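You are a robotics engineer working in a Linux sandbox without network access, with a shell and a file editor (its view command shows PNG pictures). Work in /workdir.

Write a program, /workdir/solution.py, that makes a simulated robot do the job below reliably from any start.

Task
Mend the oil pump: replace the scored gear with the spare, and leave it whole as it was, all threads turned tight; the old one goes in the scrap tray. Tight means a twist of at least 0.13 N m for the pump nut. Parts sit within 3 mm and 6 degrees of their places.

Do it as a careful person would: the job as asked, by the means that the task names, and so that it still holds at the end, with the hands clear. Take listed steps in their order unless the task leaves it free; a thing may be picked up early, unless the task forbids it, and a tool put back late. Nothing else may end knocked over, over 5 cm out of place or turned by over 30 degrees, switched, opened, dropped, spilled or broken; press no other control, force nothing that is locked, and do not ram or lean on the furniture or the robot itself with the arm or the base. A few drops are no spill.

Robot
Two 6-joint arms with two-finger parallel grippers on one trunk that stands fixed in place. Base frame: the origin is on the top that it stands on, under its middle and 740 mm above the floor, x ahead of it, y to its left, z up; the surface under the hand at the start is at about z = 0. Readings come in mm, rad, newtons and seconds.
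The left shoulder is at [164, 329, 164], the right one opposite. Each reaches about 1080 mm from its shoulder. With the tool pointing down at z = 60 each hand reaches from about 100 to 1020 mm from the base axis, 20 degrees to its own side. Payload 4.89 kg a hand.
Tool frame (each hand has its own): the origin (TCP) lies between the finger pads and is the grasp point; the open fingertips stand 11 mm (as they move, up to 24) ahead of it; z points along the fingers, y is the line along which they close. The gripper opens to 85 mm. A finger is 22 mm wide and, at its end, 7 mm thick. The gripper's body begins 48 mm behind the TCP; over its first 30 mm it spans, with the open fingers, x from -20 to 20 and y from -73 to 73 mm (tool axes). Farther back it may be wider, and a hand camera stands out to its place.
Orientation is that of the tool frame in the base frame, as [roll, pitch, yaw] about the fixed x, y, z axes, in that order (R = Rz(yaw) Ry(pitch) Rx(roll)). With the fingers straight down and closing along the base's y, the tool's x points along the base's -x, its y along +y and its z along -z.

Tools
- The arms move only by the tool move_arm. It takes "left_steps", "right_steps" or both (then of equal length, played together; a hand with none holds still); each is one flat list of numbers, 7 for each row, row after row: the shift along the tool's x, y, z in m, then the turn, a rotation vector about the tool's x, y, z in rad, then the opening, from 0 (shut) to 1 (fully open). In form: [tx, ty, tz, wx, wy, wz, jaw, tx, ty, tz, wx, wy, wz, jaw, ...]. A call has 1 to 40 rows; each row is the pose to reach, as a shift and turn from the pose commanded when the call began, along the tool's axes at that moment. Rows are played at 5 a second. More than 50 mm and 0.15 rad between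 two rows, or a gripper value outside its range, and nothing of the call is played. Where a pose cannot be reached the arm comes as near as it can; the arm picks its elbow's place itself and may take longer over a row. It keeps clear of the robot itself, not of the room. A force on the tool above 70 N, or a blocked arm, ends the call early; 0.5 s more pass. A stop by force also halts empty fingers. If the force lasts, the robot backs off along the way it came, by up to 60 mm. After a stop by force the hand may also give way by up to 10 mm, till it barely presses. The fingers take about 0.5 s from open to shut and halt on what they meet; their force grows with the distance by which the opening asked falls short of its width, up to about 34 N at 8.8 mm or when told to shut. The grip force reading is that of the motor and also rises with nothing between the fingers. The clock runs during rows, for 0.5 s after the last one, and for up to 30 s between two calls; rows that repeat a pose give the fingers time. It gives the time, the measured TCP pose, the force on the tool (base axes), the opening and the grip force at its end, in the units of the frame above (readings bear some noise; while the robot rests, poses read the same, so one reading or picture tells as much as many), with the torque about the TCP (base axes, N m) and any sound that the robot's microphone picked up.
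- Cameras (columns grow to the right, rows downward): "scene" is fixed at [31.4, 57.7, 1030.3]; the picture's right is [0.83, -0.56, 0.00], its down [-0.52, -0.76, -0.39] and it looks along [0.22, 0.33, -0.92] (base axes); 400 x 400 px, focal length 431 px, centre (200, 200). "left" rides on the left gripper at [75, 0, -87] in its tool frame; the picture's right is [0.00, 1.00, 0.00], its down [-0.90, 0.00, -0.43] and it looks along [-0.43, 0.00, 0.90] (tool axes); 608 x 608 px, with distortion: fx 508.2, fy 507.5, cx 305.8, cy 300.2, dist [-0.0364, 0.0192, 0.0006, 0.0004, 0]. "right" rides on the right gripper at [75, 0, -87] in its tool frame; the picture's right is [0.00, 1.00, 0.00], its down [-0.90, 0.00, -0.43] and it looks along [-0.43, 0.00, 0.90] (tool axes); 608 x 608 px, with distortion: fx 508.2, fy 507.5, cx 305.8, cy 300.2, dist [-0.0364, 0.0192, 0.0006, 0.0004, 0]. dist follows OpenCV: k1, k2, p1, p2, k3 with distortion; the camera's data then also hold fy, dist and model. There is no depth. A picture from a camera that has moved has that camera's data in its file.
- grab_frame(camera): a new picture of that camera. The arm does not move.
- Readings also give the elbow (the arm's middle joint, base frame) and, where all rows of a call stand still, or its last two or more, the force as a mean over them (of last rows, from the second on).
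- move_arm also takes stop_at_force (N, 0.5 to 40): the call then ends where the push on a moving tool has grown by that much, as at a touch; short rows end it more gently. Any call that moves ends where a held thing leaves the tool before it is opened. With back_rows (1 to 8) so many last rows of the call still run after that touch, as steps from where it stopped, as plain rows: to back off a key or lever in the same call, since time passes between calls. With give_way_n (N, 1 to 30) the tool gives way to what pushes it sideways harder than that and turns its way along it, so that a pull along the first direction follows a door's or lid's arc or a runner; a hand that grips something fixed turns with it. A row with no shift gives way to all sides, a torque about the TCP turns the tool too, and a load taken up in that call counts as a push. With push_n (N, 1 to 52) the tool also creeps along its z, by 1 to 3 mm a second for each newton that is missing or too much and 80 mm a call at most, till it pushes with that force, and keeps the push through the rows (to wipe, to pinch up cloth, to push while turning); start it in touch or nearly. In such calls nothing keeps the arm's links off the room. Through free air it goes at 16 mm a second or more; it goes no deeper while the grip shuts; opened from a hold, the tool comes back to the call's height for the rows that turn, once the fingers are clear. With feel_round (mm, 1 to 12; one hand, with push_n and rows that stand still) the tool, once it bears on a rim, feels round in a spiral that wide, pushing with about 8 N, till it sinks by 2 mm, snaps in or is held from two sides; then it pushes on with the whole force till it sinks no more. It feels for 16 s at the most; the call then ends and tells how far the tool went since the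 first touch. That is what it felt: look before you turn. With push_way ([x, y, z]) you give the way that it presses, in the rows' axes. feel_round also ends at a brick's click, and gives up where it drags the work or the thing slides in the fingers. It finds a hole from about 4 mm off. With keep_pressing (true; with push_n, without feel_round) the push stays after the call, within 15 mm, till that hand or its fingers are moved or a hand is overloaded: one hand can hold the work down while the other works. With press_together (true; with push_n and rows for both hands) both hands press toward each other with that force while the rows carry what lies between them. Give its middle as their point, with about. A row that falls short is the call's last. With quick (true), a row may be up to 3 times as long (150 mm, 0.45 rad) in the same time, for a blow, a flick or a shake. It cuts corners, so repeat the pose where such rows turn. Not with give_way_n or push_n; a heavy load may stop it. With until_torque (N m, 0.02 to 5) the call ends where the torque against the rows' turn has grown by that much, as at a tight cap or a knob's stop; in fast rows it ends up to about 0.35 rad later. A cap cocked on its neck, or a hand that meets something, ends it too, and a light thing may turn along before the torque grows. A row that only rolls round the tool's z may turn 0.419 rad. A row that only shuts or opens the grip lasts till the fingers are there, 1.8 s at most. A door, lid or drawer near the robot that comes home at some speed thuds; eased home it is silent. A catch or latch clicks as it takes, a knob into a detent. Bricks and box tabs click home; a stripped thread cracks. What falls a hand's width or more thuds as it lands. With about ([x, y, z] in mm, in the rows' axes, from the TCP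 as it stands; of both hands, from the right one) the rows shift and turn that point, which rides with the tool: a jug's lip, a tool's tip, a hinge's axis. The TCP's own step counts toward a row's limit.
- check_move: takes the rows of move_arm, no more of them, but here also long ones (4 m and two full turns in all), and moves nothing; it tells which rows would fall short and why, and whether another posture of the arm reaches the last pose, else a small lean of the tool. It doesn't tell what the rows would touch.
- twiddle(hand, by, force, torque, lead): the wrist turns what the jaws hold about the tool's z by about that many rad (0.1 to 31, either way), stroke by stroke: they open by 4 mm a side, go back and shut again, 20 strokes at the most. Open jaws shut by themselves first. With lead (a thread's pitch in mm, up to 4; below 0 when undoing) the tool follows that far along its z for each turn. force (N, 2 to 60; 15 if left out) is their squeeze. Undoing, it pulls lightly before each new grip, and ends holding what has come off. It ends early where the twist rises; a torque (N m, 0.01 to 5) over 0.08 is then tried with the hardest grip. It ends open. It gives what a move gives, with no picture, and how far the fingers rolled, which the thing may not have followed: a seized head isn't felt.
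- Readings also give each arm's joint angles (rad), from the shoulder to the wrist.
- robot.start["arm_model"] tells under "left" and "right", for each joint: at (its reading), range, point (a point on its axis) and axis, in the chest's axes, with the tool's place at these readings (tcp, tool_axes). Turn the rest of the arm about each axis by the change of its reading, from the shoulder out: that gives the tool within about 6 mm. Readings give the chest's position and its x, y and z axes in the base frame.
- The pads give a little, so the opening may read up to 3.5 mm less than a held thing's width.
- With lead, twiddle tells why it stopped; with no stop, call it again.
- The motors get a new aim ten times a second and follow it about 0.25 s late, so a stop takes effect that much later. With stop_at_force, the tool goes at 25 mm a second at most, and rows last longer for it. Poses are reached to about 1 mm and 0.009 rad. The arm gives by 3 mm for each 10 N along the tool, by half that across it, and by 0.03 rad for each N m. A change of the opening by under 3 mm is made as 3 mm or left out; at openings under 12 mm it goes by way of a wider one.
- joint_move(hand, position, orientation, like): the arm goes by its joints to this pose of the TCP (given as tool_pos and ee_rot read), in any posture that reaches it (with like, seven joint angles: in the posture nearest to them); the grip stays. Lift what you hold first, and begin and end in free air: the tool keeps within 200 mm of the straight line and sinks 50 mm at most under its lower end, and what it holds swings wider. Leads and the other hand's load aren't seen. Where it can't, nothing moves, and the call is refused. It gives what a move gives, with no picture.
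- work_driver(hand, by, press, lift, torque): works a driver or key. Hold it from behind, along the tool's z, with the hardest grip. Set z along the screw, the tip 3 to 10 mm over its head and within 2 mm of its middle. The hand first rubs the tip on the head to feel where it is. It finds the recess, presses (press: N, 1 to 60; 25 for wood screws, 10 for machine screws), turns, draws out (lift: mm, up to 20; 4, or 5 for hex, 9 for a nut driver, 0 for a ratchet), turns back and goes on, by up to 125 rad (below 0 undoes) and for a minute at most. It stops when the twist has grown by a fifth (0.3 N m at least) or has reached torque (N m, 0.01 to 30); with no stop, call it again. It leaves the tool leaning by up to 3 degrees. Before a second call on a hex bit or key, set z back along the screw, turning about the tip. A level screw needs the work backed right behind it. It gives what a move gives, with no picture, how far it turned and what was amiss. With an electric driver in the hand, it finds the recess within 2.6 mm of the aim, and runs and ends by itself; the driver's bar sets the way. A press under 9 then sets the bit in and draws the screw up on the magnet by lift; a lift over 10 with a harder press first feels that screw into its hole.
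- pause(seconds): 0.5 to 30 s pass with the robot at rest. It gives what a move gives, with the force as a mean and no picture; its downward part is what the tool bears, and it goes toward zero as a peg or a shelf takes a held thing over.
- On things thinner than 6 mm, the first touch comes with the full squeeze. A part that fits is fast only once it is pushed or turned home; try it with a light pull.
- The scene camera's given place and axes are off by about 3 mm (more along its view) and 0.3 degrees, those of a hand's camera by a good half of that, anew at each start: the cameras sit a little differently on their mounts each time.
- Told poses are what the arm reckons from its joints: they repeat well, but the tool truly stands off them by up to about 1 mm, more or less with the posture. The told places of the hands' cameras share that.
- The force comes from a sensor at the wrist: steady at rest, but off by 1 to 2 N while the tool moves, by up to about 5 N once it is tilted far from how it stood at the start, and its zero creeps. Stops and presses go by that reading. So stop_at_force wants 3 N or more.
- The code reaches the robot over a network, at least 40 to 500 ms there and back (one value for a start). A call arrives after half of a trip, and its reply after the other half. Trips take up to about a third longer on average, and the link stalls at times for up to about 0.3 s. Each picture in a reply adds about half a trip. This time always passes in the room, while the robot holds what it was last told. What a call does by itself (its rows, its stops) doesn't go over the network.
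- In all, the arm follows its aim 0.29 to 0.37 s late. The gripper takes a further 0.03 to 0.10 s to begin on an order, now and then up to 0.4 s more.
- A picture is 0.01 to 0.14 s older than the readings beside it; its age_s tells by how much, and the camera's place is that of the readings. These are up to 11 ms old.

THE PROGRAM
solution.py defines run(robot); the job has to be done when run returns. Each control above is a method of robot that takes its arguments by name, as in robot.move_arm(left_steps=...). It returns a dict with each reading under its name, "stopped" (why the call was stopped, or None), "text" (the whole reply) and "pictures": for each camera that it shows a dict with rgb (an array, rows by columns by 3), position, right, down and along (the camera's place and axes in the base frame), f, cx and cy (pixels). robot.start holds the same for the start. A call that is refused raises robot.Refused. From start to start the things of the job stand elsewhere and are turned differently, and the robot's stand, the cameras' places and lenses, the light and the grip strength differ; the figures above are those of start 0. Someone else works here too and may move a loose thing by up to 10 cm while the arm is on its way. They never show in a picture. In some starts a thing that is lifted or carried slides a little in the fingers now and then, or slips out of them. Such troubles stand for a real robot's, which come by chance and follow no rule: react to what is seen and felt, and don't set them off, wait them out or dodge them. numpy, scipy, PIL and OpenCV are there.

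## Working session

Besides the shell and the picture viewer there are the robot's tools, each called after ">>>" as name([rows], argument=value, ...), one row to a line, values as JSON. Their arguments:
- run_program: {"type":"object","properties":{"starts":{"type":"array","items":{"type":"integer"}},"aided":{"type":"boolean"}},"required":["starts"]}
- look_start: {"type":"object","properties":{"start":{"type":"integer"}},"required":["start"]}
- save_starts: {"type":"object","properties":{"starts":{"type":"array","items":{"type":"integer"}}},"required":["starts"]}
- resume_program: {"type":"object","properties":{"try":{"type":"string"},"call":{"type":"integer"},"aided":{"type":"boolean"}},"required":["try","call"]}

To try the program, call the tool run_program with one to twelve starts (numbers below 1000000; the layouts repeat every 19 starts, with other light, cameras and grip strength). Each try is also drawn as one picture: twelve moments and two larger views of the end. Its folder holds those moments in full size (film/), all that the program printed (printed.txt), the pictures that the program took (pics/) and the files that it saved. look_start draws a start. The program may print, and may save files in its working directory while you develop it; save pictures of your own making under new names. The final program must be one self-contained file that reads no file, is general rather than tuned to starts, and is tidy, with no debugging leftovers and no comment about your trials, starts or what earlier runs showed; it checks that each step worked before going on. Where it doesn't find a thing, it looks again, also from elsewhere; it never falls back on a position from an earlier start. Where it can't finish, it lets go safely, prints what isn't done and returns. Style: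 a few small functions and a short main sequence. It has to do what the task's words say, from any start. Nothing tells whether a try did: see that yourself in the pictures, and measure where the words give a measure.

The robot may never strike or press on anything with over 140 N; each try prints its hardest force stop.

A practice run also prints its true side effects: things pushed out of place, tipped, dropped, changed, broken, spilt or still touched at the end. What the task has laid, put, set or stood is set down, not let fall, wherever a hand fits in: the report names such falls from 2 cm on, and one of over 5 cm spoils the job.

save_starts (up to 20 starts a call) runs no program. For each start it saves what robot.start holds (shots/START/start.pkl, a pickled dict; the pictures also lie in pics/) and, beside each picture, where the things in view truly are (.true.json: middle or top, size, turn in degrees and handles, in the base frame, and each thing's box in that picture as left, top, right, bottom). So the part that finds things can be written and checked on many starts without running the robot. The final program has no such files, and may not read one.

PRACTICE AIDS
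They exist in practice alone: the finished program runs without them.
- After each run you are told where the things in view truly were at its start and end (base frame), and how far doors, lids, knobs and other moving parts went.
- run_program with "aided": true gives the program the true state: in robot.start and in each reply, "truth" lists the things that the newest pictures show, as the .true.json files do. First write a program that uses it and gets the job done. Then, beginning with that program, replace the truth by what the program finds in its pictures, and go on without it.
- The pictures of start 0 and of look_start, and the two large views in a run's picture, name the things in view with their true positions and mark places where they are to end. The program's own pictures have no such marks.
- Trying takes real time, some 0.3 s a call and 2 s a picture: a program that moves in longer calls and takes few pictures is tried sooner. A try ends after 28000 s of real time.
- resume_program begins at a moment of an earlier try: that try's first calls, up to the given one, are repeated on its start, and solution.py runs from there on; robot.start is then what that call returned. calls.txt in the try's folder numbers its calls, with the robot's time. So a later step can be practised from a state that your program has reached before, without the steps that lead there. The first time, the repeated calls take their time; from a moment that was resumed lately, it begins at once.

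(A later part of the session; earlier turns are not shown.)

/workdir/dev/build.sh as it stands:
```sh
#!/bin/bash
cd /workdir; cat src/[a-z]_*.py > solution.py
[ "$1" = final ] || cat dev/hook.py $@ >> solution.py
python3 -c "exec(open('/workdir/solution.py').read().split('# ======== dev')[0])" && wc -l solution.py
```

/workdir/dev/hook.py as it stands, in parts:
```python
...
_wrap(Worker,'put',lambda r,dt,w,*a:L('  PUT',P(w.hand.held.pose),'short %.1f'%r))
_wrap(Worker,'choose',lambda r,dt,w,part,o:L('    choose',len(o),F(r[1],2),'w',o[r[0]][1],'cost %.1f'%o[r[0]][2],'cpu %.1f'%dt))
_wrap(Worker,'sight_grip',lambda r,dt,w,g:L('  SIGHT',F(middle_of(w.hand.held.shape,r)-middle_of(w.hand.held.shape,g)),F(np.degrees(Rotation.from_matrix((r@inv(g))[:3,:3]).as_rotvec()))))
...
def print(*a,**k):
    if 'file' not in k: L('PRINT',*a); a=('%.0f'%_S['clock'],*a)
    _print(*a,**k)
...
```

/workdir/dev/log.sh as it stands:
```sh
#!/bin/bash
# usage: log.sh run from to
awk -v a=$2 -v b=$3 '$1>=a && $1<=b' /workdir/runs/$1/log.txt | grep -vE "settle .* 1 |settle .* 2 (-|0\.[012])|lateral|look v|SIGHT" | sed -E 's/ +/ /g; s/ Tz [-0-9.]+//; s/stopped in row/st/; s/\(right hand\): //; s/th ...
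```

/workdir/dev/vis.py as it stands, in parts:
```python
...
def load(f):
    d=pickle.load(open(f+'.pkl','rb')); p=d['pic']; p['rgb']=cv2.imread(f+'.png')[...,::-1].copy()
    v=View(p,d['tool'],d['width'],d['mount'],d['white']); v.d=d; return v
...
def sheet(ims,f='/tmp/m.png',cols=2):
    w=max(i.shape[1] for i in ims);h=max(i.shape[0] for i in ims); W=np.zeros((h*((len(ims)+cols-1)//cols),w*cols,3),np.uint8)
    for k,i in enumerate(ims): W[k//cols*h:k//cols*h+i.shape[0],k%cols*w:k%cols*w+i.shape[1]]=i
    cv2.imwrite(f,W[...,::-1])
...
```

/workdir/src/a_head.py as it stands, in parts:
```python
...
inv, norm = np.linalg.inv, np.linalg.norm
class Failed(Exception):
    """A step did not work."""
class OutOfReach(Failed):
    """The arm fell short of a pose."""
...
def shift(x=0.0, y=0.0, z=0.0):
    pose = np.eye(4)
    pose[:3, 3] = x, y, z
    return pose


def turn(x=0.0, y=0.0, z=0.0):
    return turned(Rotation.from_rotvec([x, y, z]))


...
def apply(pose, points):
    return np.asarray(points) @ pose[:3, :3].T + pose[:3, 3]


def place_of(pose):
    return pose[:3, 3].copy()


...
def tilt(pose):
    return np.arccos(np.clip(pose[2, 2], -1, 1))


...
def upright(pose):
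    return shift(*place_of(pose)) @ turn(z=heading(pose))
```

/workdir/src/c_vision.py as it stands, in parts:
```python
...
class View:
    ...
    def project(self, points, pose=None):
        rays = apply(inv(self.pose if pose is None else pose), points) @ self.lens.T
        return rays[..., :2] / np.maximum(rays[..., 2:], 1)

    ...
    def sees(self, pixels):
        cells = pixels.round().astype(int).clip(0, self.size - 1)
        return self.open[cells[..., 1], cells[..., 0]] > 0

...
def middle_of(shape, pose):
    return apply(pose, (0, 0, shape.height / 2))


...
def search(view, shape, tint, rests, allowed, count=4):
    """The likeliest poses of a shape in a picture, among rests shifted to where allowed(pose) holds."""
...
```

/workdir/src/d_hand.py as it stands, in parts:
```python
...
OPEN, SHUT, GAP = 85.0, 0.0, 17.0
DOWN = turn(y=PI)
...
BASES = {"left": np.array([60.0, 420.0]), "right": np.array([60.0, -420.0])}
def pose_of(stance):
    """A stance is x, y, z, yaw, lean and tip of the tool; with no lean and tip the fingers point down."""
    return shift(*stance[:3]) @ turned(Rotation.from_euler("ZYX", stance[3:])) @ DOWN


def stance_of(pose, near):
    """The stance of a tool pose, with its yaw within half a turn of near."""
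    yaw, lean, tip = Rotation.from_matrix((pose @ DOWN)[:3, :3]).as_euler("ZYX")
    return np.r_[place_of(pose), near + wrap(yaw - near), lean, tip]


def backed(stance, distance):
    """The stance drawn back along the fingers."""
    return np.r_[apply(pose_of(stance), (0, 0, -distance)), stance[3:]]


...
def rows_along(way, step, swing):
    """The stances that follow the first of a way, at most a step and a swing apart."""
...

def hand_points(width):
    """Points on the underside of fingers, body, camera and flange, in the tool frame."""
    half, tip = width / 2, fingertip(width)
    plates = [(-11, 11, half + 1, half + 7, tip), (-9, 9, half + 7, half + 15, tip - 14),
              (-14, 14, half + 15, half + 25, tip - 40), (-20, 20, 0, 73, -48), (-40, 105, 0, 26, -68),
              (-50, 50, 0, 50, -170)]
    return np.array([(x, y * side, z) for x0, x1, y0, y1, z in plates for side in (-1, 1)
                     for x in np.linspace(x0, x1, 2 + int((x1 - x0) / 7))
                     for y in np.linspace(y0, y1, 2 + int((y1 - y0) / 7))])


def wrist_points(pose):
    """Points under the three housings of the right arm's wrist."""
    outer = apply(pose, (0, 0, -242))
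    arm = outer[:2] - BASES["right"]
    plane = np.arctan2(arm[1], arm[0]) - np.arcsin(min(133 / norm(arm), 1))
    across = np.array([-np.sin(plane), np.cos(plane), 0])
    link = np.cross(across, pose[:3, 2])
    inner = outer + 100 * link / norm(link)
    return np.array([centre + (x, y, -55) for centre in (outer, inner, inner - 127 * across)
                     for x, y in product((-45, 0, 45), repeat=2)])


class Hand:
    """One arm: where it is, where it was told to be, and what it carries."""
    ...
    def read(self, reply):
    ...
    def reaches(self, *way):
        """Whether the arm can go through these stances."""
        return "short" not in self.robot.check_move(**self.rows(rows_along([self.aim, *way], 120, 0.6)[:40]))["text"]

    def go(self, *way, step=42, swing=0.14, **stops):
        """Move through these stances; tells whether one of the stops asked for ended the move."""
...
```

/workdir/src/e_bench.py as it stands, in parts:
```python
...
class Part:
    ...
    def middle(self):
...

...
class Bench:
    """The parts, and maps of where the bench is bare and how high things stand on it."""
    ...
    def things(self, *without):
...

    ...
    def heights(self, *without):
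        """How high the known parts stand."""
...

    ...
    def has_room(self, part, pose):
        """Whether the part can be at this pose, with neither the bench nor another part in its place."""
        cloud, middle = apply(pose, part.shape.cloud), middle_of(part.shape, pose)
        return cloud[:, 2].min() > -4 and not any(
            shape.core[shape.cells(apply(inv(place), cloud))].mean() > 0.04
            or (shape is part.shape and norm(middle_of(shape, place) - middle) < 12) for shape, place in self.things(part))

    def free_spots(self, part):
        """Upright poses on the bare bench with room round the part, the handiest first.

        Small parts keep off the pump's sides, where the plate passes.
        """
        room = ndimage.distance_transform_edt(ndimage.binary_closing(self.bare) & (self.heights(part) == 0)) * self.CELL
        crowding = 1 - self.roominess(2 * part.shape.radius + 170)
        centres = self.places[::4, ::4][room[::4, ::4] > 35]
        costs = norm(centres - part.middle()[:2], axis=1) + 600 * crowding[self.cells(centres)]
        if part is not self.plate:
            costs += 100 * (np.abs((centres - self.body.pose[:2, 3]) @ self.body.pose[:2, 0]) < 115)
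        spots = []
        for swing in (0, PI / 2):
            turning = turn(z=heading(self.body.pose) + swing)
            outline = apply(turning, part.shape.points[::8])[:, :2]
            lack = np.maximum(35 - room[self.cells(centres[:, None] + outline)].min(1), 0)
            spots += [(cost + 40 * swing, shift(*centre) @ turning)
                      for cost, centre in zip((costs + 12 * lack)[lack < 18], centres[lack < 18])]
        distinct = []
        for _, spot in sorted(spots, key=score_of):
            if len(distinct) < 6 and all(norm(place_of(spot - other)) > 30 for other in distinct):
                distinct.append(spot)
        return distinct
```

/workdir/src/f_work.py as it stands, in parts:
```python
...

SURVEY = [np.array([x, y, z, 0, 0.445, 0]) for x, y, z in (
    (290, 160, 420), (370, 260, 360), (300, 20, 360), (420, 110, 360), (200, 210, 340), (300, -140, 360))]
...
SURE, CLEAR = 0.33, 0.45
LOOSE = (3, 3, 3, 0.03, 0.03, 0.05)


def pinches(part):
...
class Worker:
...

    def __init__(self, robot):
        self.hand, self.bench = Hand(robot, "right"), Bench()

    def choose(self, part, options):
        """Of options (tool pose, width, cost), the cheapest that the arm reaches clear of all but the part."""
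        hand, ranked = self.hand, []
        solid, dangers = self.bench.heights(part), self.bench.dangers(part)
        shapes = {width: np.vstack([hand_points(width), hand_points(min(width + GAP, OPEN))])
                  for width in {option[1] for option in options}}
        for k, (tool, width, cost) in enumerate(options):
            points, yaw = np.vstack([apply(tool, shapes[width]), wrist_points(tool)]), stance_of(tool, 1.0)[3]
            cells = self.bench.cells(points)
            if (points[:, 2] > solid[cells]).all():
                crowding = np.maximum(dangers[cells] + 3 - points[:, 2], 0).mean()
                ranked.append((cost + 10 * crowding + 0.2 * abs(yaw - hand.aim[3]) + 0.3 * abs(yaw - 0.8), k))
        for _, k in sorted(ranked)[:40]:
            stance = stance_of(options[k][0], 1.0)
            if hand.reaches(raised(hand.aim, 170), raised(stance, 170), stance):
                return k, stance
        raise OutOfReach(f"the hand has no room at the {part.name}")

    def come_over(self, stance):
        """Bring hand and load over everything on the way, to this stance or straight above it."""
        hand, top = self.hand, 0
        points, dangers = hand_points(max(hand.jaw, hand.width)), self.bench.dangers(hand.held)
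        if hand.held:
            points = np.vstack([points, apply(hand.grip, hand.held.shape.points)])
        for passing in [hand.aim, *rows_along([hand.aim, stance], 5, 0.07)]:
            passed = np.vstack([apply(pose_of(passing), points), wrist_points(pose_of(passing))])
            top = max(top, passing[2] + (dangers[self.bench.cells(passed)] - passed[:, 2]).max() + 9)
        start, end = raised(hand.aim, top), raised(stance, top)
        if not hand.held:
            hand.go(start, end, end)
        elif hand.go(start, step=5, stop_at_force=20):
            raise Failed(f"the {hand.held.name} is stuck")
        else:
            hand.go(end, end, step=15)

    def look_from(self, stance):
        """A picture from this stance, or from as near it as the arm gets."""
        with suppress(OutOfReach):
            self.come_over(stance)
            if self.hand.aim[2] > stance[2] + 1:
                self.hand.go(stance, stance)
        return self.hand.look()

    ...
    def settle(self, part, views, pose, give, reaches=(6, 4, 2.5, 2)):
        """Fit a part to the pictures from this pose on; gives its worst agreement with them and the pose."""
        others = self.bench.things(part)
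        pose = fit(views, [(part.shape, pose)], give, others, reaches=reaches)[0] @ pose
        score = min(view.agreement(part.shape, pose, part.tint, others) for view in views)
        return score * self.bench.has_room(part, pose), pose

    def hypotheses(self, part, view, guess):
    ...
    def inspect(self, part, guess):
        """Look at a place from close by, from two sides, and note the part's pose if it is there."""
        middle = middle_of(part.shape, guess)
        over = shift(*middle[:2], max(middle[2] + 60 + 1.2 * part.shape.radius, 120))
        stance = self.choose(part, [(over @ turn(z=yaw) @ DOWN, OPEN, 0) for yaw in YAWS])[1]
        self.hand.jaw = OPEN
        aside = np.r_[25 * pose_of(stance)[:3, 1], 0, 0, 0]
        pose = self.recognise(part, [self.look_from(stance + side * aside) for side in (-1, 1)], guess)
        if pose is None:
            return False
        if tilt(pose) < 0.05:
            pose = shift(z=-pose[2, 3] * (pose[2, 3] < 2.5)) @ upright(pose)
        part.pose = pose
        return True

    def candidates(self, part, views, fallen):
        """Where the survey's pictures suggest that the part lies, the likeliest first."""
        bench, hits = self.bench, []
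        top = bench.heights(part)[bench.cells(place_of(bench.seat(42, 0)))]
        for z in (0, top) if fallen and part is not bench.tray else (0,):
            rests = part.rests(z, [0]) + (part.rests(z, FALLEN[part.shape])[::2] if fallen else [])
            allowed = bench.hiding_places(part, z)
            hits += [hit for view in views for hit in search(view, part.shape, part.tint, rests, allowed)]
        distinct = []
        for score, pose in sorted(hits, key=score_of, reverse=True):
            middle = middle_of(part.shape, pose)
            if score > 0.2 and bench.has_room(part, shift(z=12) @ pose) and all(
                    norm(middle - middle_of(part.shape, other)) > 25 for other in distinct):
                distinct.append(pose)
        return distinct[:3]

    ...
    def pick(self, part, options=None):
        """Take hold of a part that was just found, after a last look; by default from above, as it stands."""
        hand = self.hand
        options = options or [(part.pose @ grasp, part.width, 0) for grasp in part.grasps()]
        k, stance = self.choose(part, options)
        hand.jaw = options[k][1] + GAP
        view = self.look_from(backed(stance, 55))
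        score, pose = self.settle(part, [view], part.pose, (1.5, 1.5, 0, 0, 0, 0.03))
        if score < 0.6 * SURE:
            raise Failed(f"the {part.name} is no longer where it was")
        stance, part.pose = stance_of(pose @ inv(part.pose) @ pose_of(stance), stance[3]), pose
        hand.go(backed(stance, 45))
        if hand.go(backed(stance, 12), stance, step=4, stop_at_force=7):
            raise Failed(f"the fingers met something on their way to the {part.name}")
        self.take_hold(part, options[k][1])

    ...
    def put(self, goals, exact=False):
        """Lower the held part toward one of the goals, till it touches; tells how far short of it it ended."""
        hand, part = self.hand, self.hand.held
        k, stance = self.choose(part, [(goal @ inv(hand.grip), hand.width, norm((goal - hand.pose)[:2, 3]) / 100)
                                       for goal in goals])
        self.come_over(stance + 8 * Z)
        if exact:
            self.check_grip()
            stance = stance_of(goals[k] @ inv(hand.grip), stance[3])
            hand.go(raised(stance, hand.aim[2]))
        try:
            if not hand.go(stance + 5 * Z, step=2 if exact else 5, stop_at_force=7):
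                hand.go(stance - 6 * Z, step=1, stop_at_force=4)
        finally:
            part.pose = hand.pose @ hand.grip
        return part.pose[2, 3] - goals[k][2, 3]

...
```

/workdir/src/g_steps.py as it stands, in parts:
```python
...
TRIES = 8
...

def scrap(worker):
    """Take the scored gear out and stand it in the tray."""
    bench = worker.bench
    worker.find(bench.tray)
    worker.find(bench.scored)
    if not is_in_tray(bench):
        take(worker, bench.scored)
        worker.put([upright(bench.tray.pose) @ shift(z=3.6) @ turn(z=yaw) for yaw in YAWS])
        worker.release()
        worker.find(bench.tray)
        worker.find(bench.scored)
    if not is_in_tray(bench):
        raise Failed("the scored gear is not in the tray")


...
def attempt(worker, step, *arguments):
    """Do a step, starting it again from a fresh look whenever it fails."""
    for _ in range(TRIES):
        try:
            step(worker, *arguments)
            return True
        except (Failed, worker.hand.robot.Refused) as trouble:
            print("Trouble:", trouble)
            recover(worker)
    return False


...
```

View /tmp/m.png

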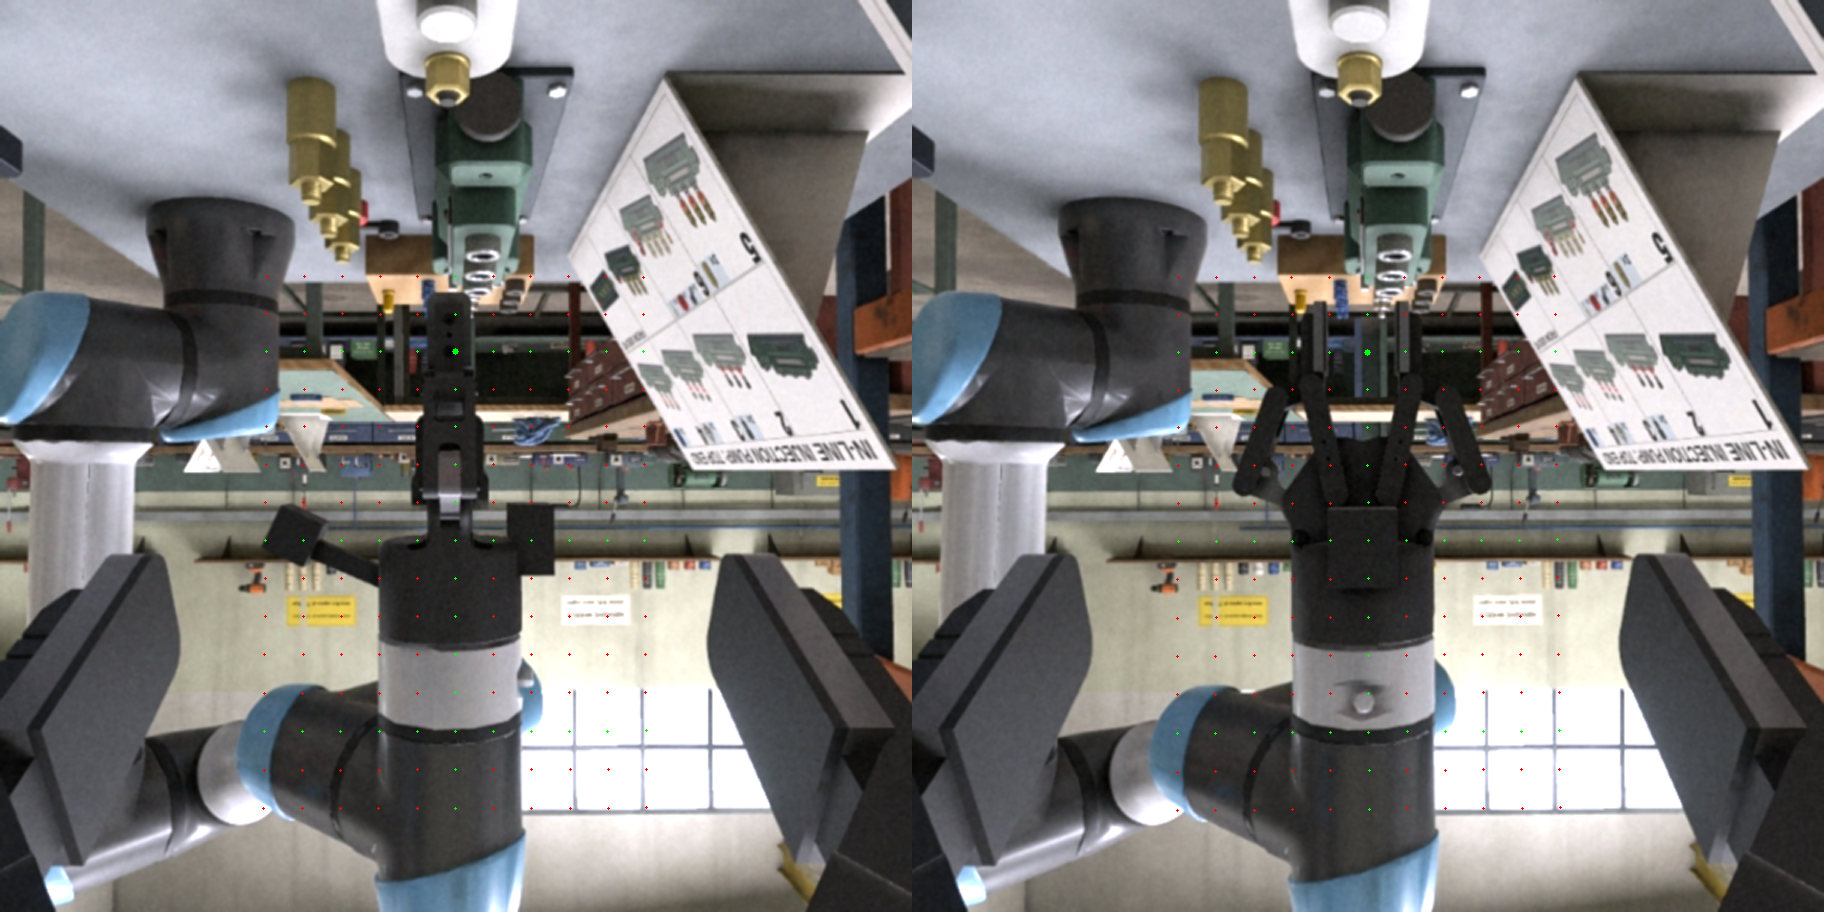

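```bash
cd /workdir && cp -r src /tmp/src_018 && python3 - <<'E'
import re
def sub(f,a,b,n=1):
    s=open('src/'+f).read(); assert s.count(a)>=1,(f,a); open('src/'+f,'w').write(s.replace(a,b,n))

sub('d_hand.py','''    """Points on the underside of fingers, body, camera and flange, in the tool frame."""''',
'''    """Points on the underside of fingers, body, camera, side box and flange, in the tool frame."""''')
sub('d_hand.py','''(-20, 20, 0, 73, -48), (-40, 105, 0, 26, -68),
              (-50, 50, 0, 50, -170)]''','''(-20, 20, 0, 73, -48), (-58, 92, 0, 24, -78),
              (-58, 103, 0, 24, -100), (-58, 40, 0, 40, -120), (-50, 50, 0, 50, -170)]''')
sub('d_hand.py','''def wrist_points(pose):
    """Points under the three housings of the right arm's wrist."""
''','''def wrist_joints(pose):
    """The middles of the three housings of the right arm's wrist, from the hand inward."""
''')
sub('d_hand.py','''    return np.array([centre + (x, y, -55) for centre in (outer, inner, inner - 127 * across)
                     for x, y in product((-45, 0, 45), repeat=2)])
''','''    return outer, inner, inner - 127 * across


def arm_points(pose, carried):
    """Points under the wrist, with those that the tool carries."""
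    return np.vstack([apply(pose, carried), [joint + (x, y, -55) for joint in wrist_joints(pose)
                                             for x, y in product((-45, 0, 45), repeat=2)]])


def stretch(pose):
    """How far the right arm has to reach beyond what it does with ease."""
    return max(norm(wrist_joints(pose)[2] - np.r_[BASES["right"], 164]) - 740, 0)
''')
sub('d_hand.py','''def hand_points(width):''','''def arch(heights):
    """The numbers of the heights at which a string drawn taut over them bends or ends."""
    corners = [0]
    while corners[-1] < len(heights) - 1:
        rises = heights[corners[-1] + 1:] - heights[corners[-1]] - 0.3
        corners.append(corners[-1] + 1 + (rises / np.arange(1, len(rises) + 1)).argmax())
    return corners


def hand_points(width):''')

sub('e_bench.py','''        cloud, middle = apply(pose, part.shape.cloud), middle_of(part.shape, pose)
        return cloud[:, 2].min() > -4 and not any(
            shape.core[shape.cells(apply(inv(place), cloud))].mean() > 0.04
            or (shape is part.shape and norm(middle_of(shape, place) - middle) < 12) for shape, place in self.things(part))
''','''        cloud = apply(pose, part.shape.cloud)
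        return cloud[:, 2].min() > -4 and all(
            shape.core[shape.cells(apply(inv(place), cloud))].mean() < 0.04 for shape, place in self.things(part))

    def is_twin(self, part, pose, view):
        """Whether the picture shows another part of the same shape where it would show this one."""
        eye = place_of(view.pose)
        ray = middle_of(part.shape, pose) - eye
        return any(shape is part.shape and norm(np.cross(middle_of(shape, place) - eye, ray)) < 13 * norm(ray)
                   for shape, place in self.things(part))
''')
sub('e_bench.py','''        if part is not self.plate:
''','''        costs += 2 * np.maximum(np.abs(norm(centres - BASES["right"], axis=1) - 530) - 170, 0)
        if part is not self.plate:
''')

s=open('src/f_work.py').read()
a=s.index('    def __init__(self, robot):'); b=s.index('    def look_from(')
s=s[:a]+'''    def __init__(self, robot):
        self.hand, self.bench = Hand(robot, "right"), Bench()
        self.chosen, self.shunned = [], []  # tool poses of this step, and those of its failed tries

    def choose(self, part, options, back=BACK):
        """Of options (tool pose, width, cost), the cheapest that the arm reaches clear of all but the part."""
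        hand, ranked = self.hand, []
        solid, dangers = self.bench.heights(part), self.bench.dangers(part)
        shapes = {width: np.vstack([hand_points(width), hand_points(min(width + GAP, OPEN))])
                  for width in {option[1] for option in options}}
        for k, (tool, width, cost) in enumerate(options):
            points, yaw = arm_points(tool, shapes[width]), stance_of(tool, 1.0)[3]
            cells = self.bench.cells(points)
            if (points[:, 2] > solid[cells]).all():
                cost += 10 * np.maximum(dangers[cells] + 3 - points[:, 2], 0).mean() + stretch(tool) / 40
                cost += 1.5 * sum(norm((tool - other) * (40, 40, 40, 1)) < 20 for other in self.shunned)
                ranked.append((cost + 0.2 * abs(yaw - hand.aim[3]) + 0.3 * abs(yaw - 0.8), k))
        for _, k in sorted(ranked)[:40]:
            stance = stance_of(options[k][0], 1.0)
            if hand.reaches(*self.route(backed(stance, back)), stance):
                self.chosen.append(options[k][0])
                return k, stance
        raise OutOfReach(f"the hand has no room at the {part.name}")

    def route(self, stance):
        """A way for hand and load over everything, from above where they are to this stance or above it."""
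        hand = self.hand
        points, dangers = hand_points(max(hand.jaw, hand.width)), self.bench.dangers(hand.held)
        if hand.held:
            points = np.vstack([points, apply(hand.grip, hand.held.shape.points)])
        way = np.array([hand.aim, *rows_along([hand.aim, stance], 5, 0.07)])
        passed = (arm_points(pose_of(passing), points) for passing in way)
        needs = way[:, 2] + [(dangers[self.bench.cells(arm)] - arm[:, 2]).max() + 9 for arm in passed]
        way[:, 2] = np.maximum(way[:, 2], ndimage.maximum_filter1d(needs, 11))
        return way[arch(way[:, 2])]

    def come_over(self, stance):
        hand, way = self.hand, self.route(stance)
        if not hand.held:
            hand.go(*way, way[-1])
        elif hand.go(way[0], step=5, stop_at_force=20):
            raise Failed(f"the {hand.held.name} is stuck")
        else:
            hand.go(*way[1:], way[-1], step=15)

'''+s[b:]
open('src/f_work.py','w').write(s)
sub('f_work.py','LOOSE = (3, 3, 3, 0.03, 0.03, 0.05)\n','LOOSE = (3, 3, 3, 0.03, 0.03, 0.05)\nBACK = 55\n')
sub('f_work.py','view = self.look_from(backed(stance, 55))','view = self.look_from(backed(stance, BACK))')
sub('f_work.py','''        return score * self.bench.has_room(part, pose), pose
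''','''        return score * (self.bench.has_room(part, pose) and not self.bench.is_twin(part, pose, views[0])), pose
''')
sub('f_work.py','''        over = shift(*middle[:2], max(middle[2] + 60 + 1.2 * part.shape.radius, 120))
        stance = self.choose(part, [(over @ turn(z=yaw) @ DOWN, OPEN, 0) for yaw in YAWS])[1]
        self.hand.jaw = OPEN
''','''        over = shift(z=max(60 + 1.2 * part.shape.radius, 120 - middle[2])) @ DOWN
        self.hand.jaw = OPEN
        stance = self.choose(part, [(shift(*middle) @ turn(z=yaw) @ turn(y=lean) @ over, OPEN, 4 * abs(lean))
                                    for yaw in YAWS for lean in (0, 0.4, -0.3)], back=0)[1]
''')
sub('f_work.py','''            hits += [hit for view in views for hit in search(view, part.shape, part.tint, rests, allowed)]
''','''            hits += [hit for view in views for hit in search(view, part.shape, part.tint, rests, allowed)
                     if not bench.is_twin(part, hit[1], view)]
''')
sub('g_steps.py','''    for _ in range(TRIES):
        try:
''','''    worker.chosen = []
    for _ in range(TRIES):
        worker.shunned = list(worker.chosen)
        try:
''')
E
sed -i 's/lambda r,dt,w,part,o:L(/lambda r,dt,w,part,o,*a:L(/' dev/hook.py; dev/log.sh 018_start10 0 1e9 200 | grep -E "CAND|INSPECT scrap|PRINT" | head -30
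```

```text
 305.5 #179 PRINT Trouble: the second nut slipped out of the fingers
 333.8 #200 CAND second nut (329.0 35.1 0.0|18.0 0.0) (252.5 -106.4 15.1|168.0 180.0) (252.9 -192.5 15.1|156.0 180.0) cpu 3.4
 388.4 #239 CAND scrap tray (381.8 413.8 0.0|5.6 0.0) (279.5 413.3 -0.0|0.0 0.0) cpu 0.8
 395.0 #255 INSPECT scrap tray False None cpu 4.9
 409.2 #265 CAND scrap tray cpu 0.8
 419.2 #275 CAND scrap tray cpu 0.6
 419.2 #275 PRINT Trouble: the scrap tray is nowhere to be seen
 430.1 #286 CAND scrap tray cpu 0.7
 439.4 #296 CAND scrap tray (382.8 414.2 0.0|5.6 0.0) (280.5 413.0 -0.0|0.0 0.0) cpu 1.0
 446.2 #312 INSPECT scrap tray False None cpu 4.5
 460.8 #322 CAND scrap tray cpu 0.7
 460.8 #322 PRINT Trouble: the scrap tray is nowhere to be seen
 471.6 #333 CAND scrap tray cpu 0.7
 478.0 #341 CAND scrap tray cpu 0.5
 487.6 #351 CAND scrap tray (391.9 306.2 0.0|0.0 0.0) cpu 0.6
 493.9 #356 INSPECT scrap tray False None cpu 2.2
 493.9 #356 PRINT Trouble: the scrap tray is nowhere to be seen
 505.9 #367 CAND scrap tray (382.5 415.5 0.0|5.6 0.0) cpu 0.8
 515.7 #388 CAND scrap tray (382.8 413.9 0.0|5.6 0.0) (280.1 412.9 -0.0|0.0 0.0) cpu 0.8
 522.4 #404 INSPECT scrap tray False None cpu 4.5
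 537.0 #414 CAND scrap tray cpu 0.6
 537.0 #414 PRINT Trouble: the scrap tray is nowhere to be seen
 547.7 #425 CAND scrap tray (384.2 415.2 -0.0|0.0 0.0) cpu 0.8
 557.7 #446 CAND scrap tray cpu 0.8
 567.7 #456 CAND scrap tray cpu 0.7
 567.7 #456 PRINT Trouble: the scrap tray is nowhere to be seen
 578.5 #467 CAND scrap tray cpu 0.8
 587.8 #477 CAND scrap tray (382.2 415.6 -0.0|5.6 0.0) cpu 0.9
 598.7 #498 CAND scrap tray cpu 0.7
 598.7 #498 PRINT Trouble: the scrap tray is nowhere to be seen
```

```bash
cd /workdir && cat > dev/t9.py <<'E'
exec(open('dev/vis.py').read())
v=load('runs/018_start10/v001'); b=Bench()
cam=inv(v.tool)@v.pose
def cover(st):
    v.pose=pose_of(st)@cam
    return v.sees(v.project(np.dstack([b.places,np.zeros(b.SIZE)])))
ims=[]
for group in (SURVEY[:3],SURVEY[3:]):
    im=np.zeros((*b.SIZE,3),np.uint8)
    for k,st in enumerate(group):
        im[...,k]=cover(st)*200; print(st,'stretch',stretch(pose_of(st)).round())
    im[(b.places%100==0).any(2)]=90
    for p in ((0,0),(300,105),(390,415),(60,420)): cv2.circle(im,tuple(int(c) for c in b.cells(np.array(p,float))[::-1]),4,(255,255,255),-1)
    ims.append(cv2.resize(im[::-1,::-1],None,fx=2,fy=2,interpolation=cv2.INTER_NEAREST))
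sheet(ims)
E
python3 - <<'E'
s=open('/workdir/src/f_work.py').read()
a=s.index('SURVEY = '); b=s.index('YAWS = ')
s=s[:a]+'''SURVEY = [np.array([x, y, z, yaw, 0.445, 0]) for x, y, z, yaw in (
    (290, 160, 420, 0), (320, 10, 360, 0), (330, 300, 350, -1.3),
    (220, 260, 340, -0.6), (400, 120, 360, -0.6), (300, -140, 360, 0))]
'''+s[b:]
open('/workdir/src/f_work.py','w').write(s)
E
python3 dev/t9.py
```

```text
[290.    160.    420.      0.      0.445   0.   ] stretch 14.0Traceback (most recent call last):
  File "/workdir/dev/t9.py", line 11, in <module>
    im[...,k]=cover(st)*200; print(st,'stretch',stretch(pose_of(st)).round())
                                                ^^^^^^^^^^^^^^^^^^^^^^^^^^
AttributeError: 'int' object has no attribute 'round'
```

View /tmp/m.png

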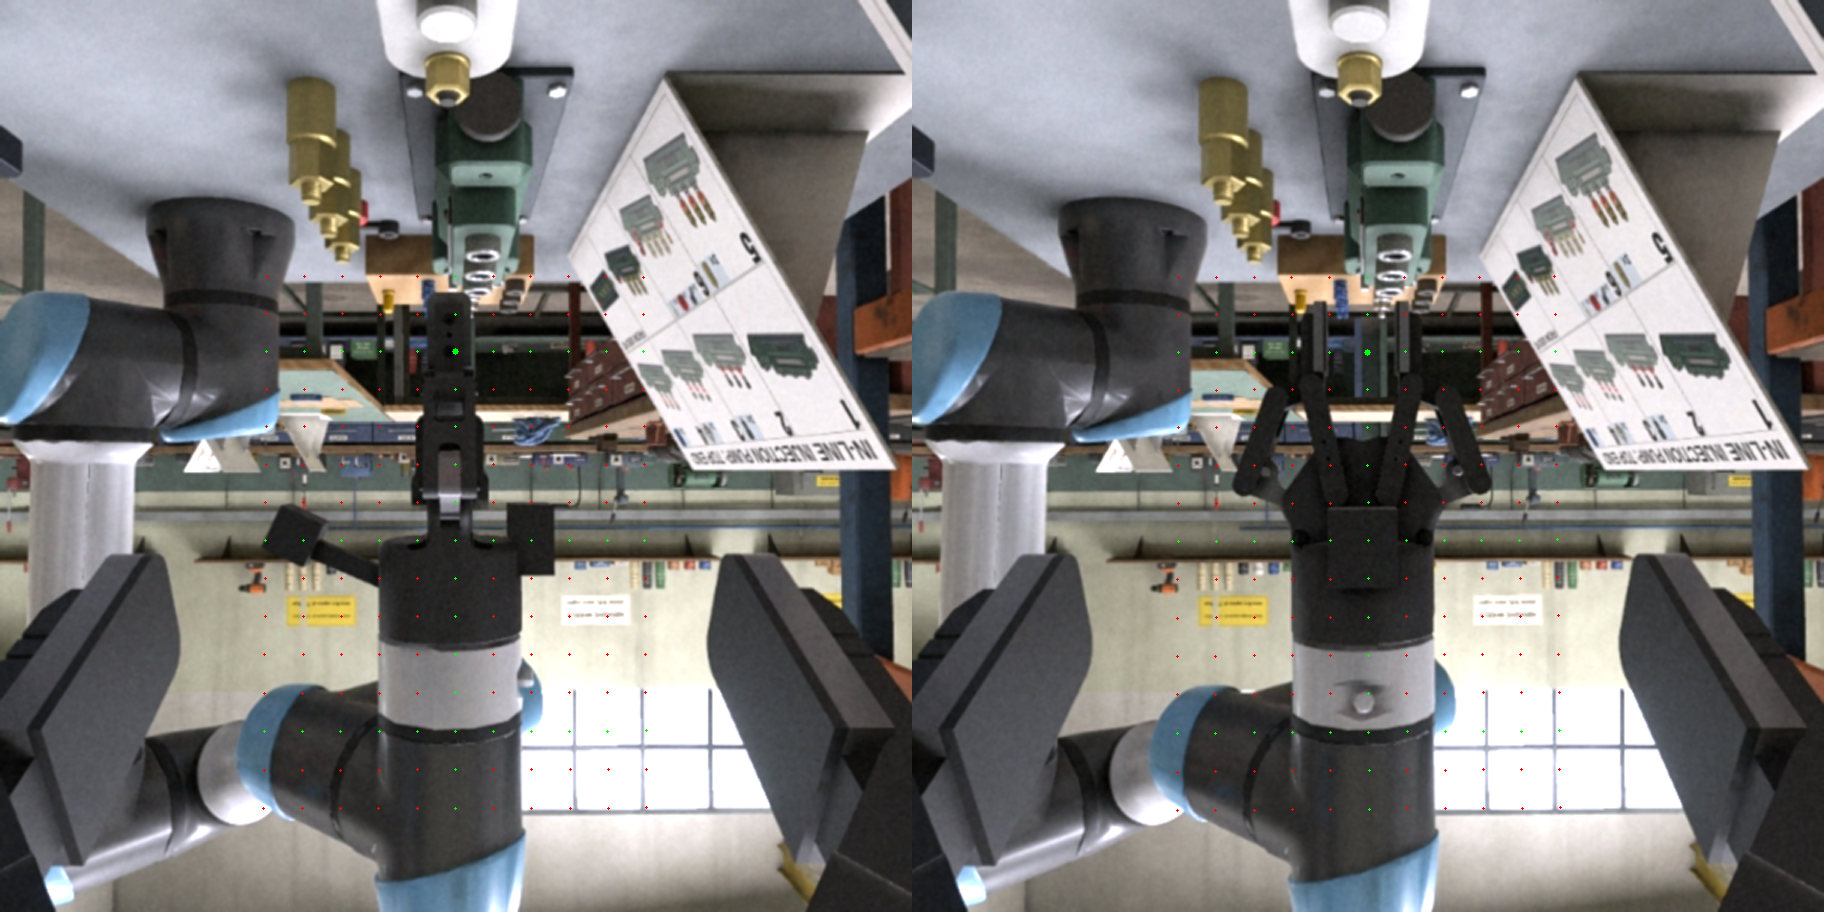

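```bash
cd /workdir && sed -i 's/stretch(pose_of(st)).round()/round(stretch(pose_of(st)))/' dev/t9.py && python3 dev/t9.py
```

```text
[290.    160.    420.      0.      0.445   0.   ] stretch 14
[320.     10.    360.      0.      0.445   0.   ] stretch 0
[330.    300.    350.     -1.3     0.445   0.   ] stretch 0
[220.    260.    340.     -0.6     0.445   0.   ] stretch 0
[400.    120.    360.     -0.6     0.445   0.   ] stretch 0
[ 300.    -140.     360.       0.       0.445    0.   ] stretch 0
```

View /tmp/m.png

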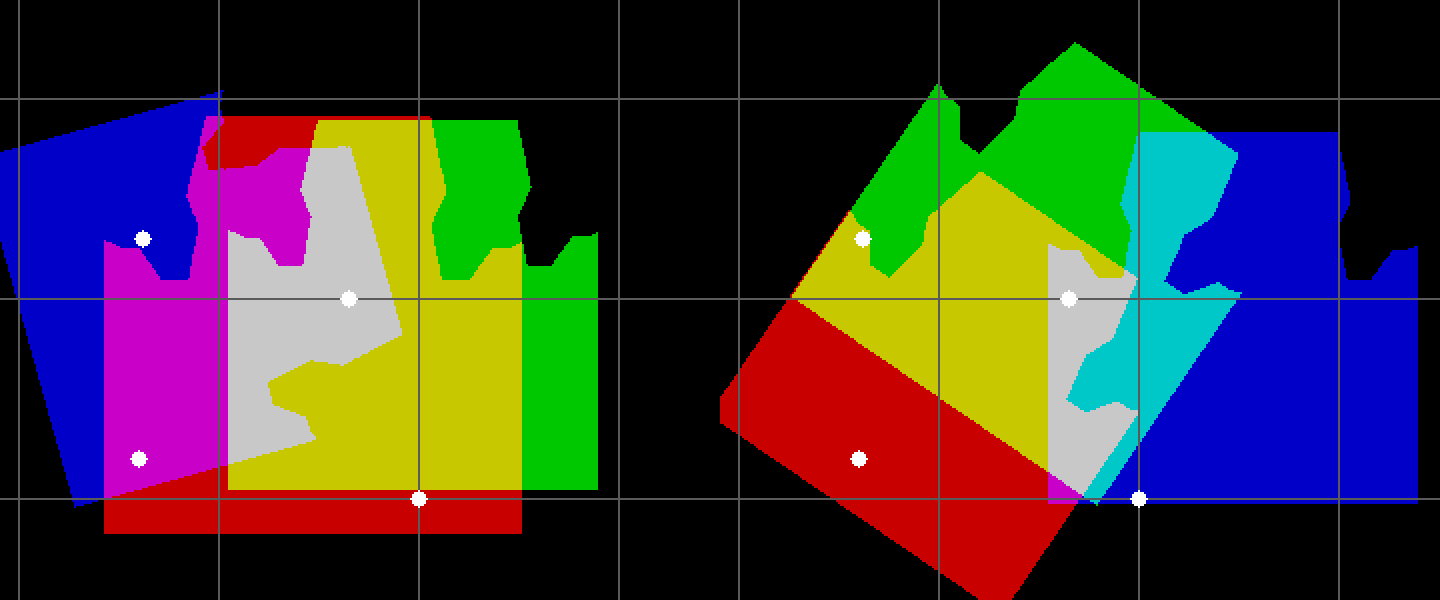

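```bash
cd /workdir && python3 - <<'E'
def sub(f,a,b,n=1):
    s=open('src/'+f).read(); assert s.count(a)>=1,(f,a); open('src/'+f,'w').write(s.replace(a,b,n))
sub('f_work.py','(400, 120, 360, -0.6)','(400, 200, 350, -0.9)')
sub('f_work.py','''        k, stance = self.choose(part, [(goal @ inv(hand.grip), hand.width, norm((goal - hand.pose)[:2, 3]) / 100)
                                       for goal in goals])
''','''        costs = [norm((goal - hand.pose)[:2, 3]) / 100 + 10 * tilt(goal) for goal in goals]
        k, stance = self.choose(part, [(goal @ inv(hand.grip), hand.width, cost) for goal, cost in zip(goals, costs)])
''')
sub('g_steps.py','''def scrap(worker):''','''def places_in(tray):
    """Poses of a gear on the tray's floor: upright, or leaning toward the arm for a far reach."""
    x, y = tray.pose[:2, 3] - BASES["right"]
    floor = shift(*tray.pose[:2, 3], 3.6) @ turn(z=np.arctan2(y, x))
    return [floor @ shift(out) @ turn(y=lean) @ turn(z=yaw) for out, lean in ((-15, 0), (10, -0.5)) for yaw in YAWS]


def scrap(worker):''')
sub('g_steps.py','worker.put([upright(bench.tray.pose) @ shift(z=3.6) @ turn(z=yaw) for yaw in YAWS])','worker.put(places_in(bench.tray))')
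E
dev/build.sh
```

```text
1344 solution.py
```

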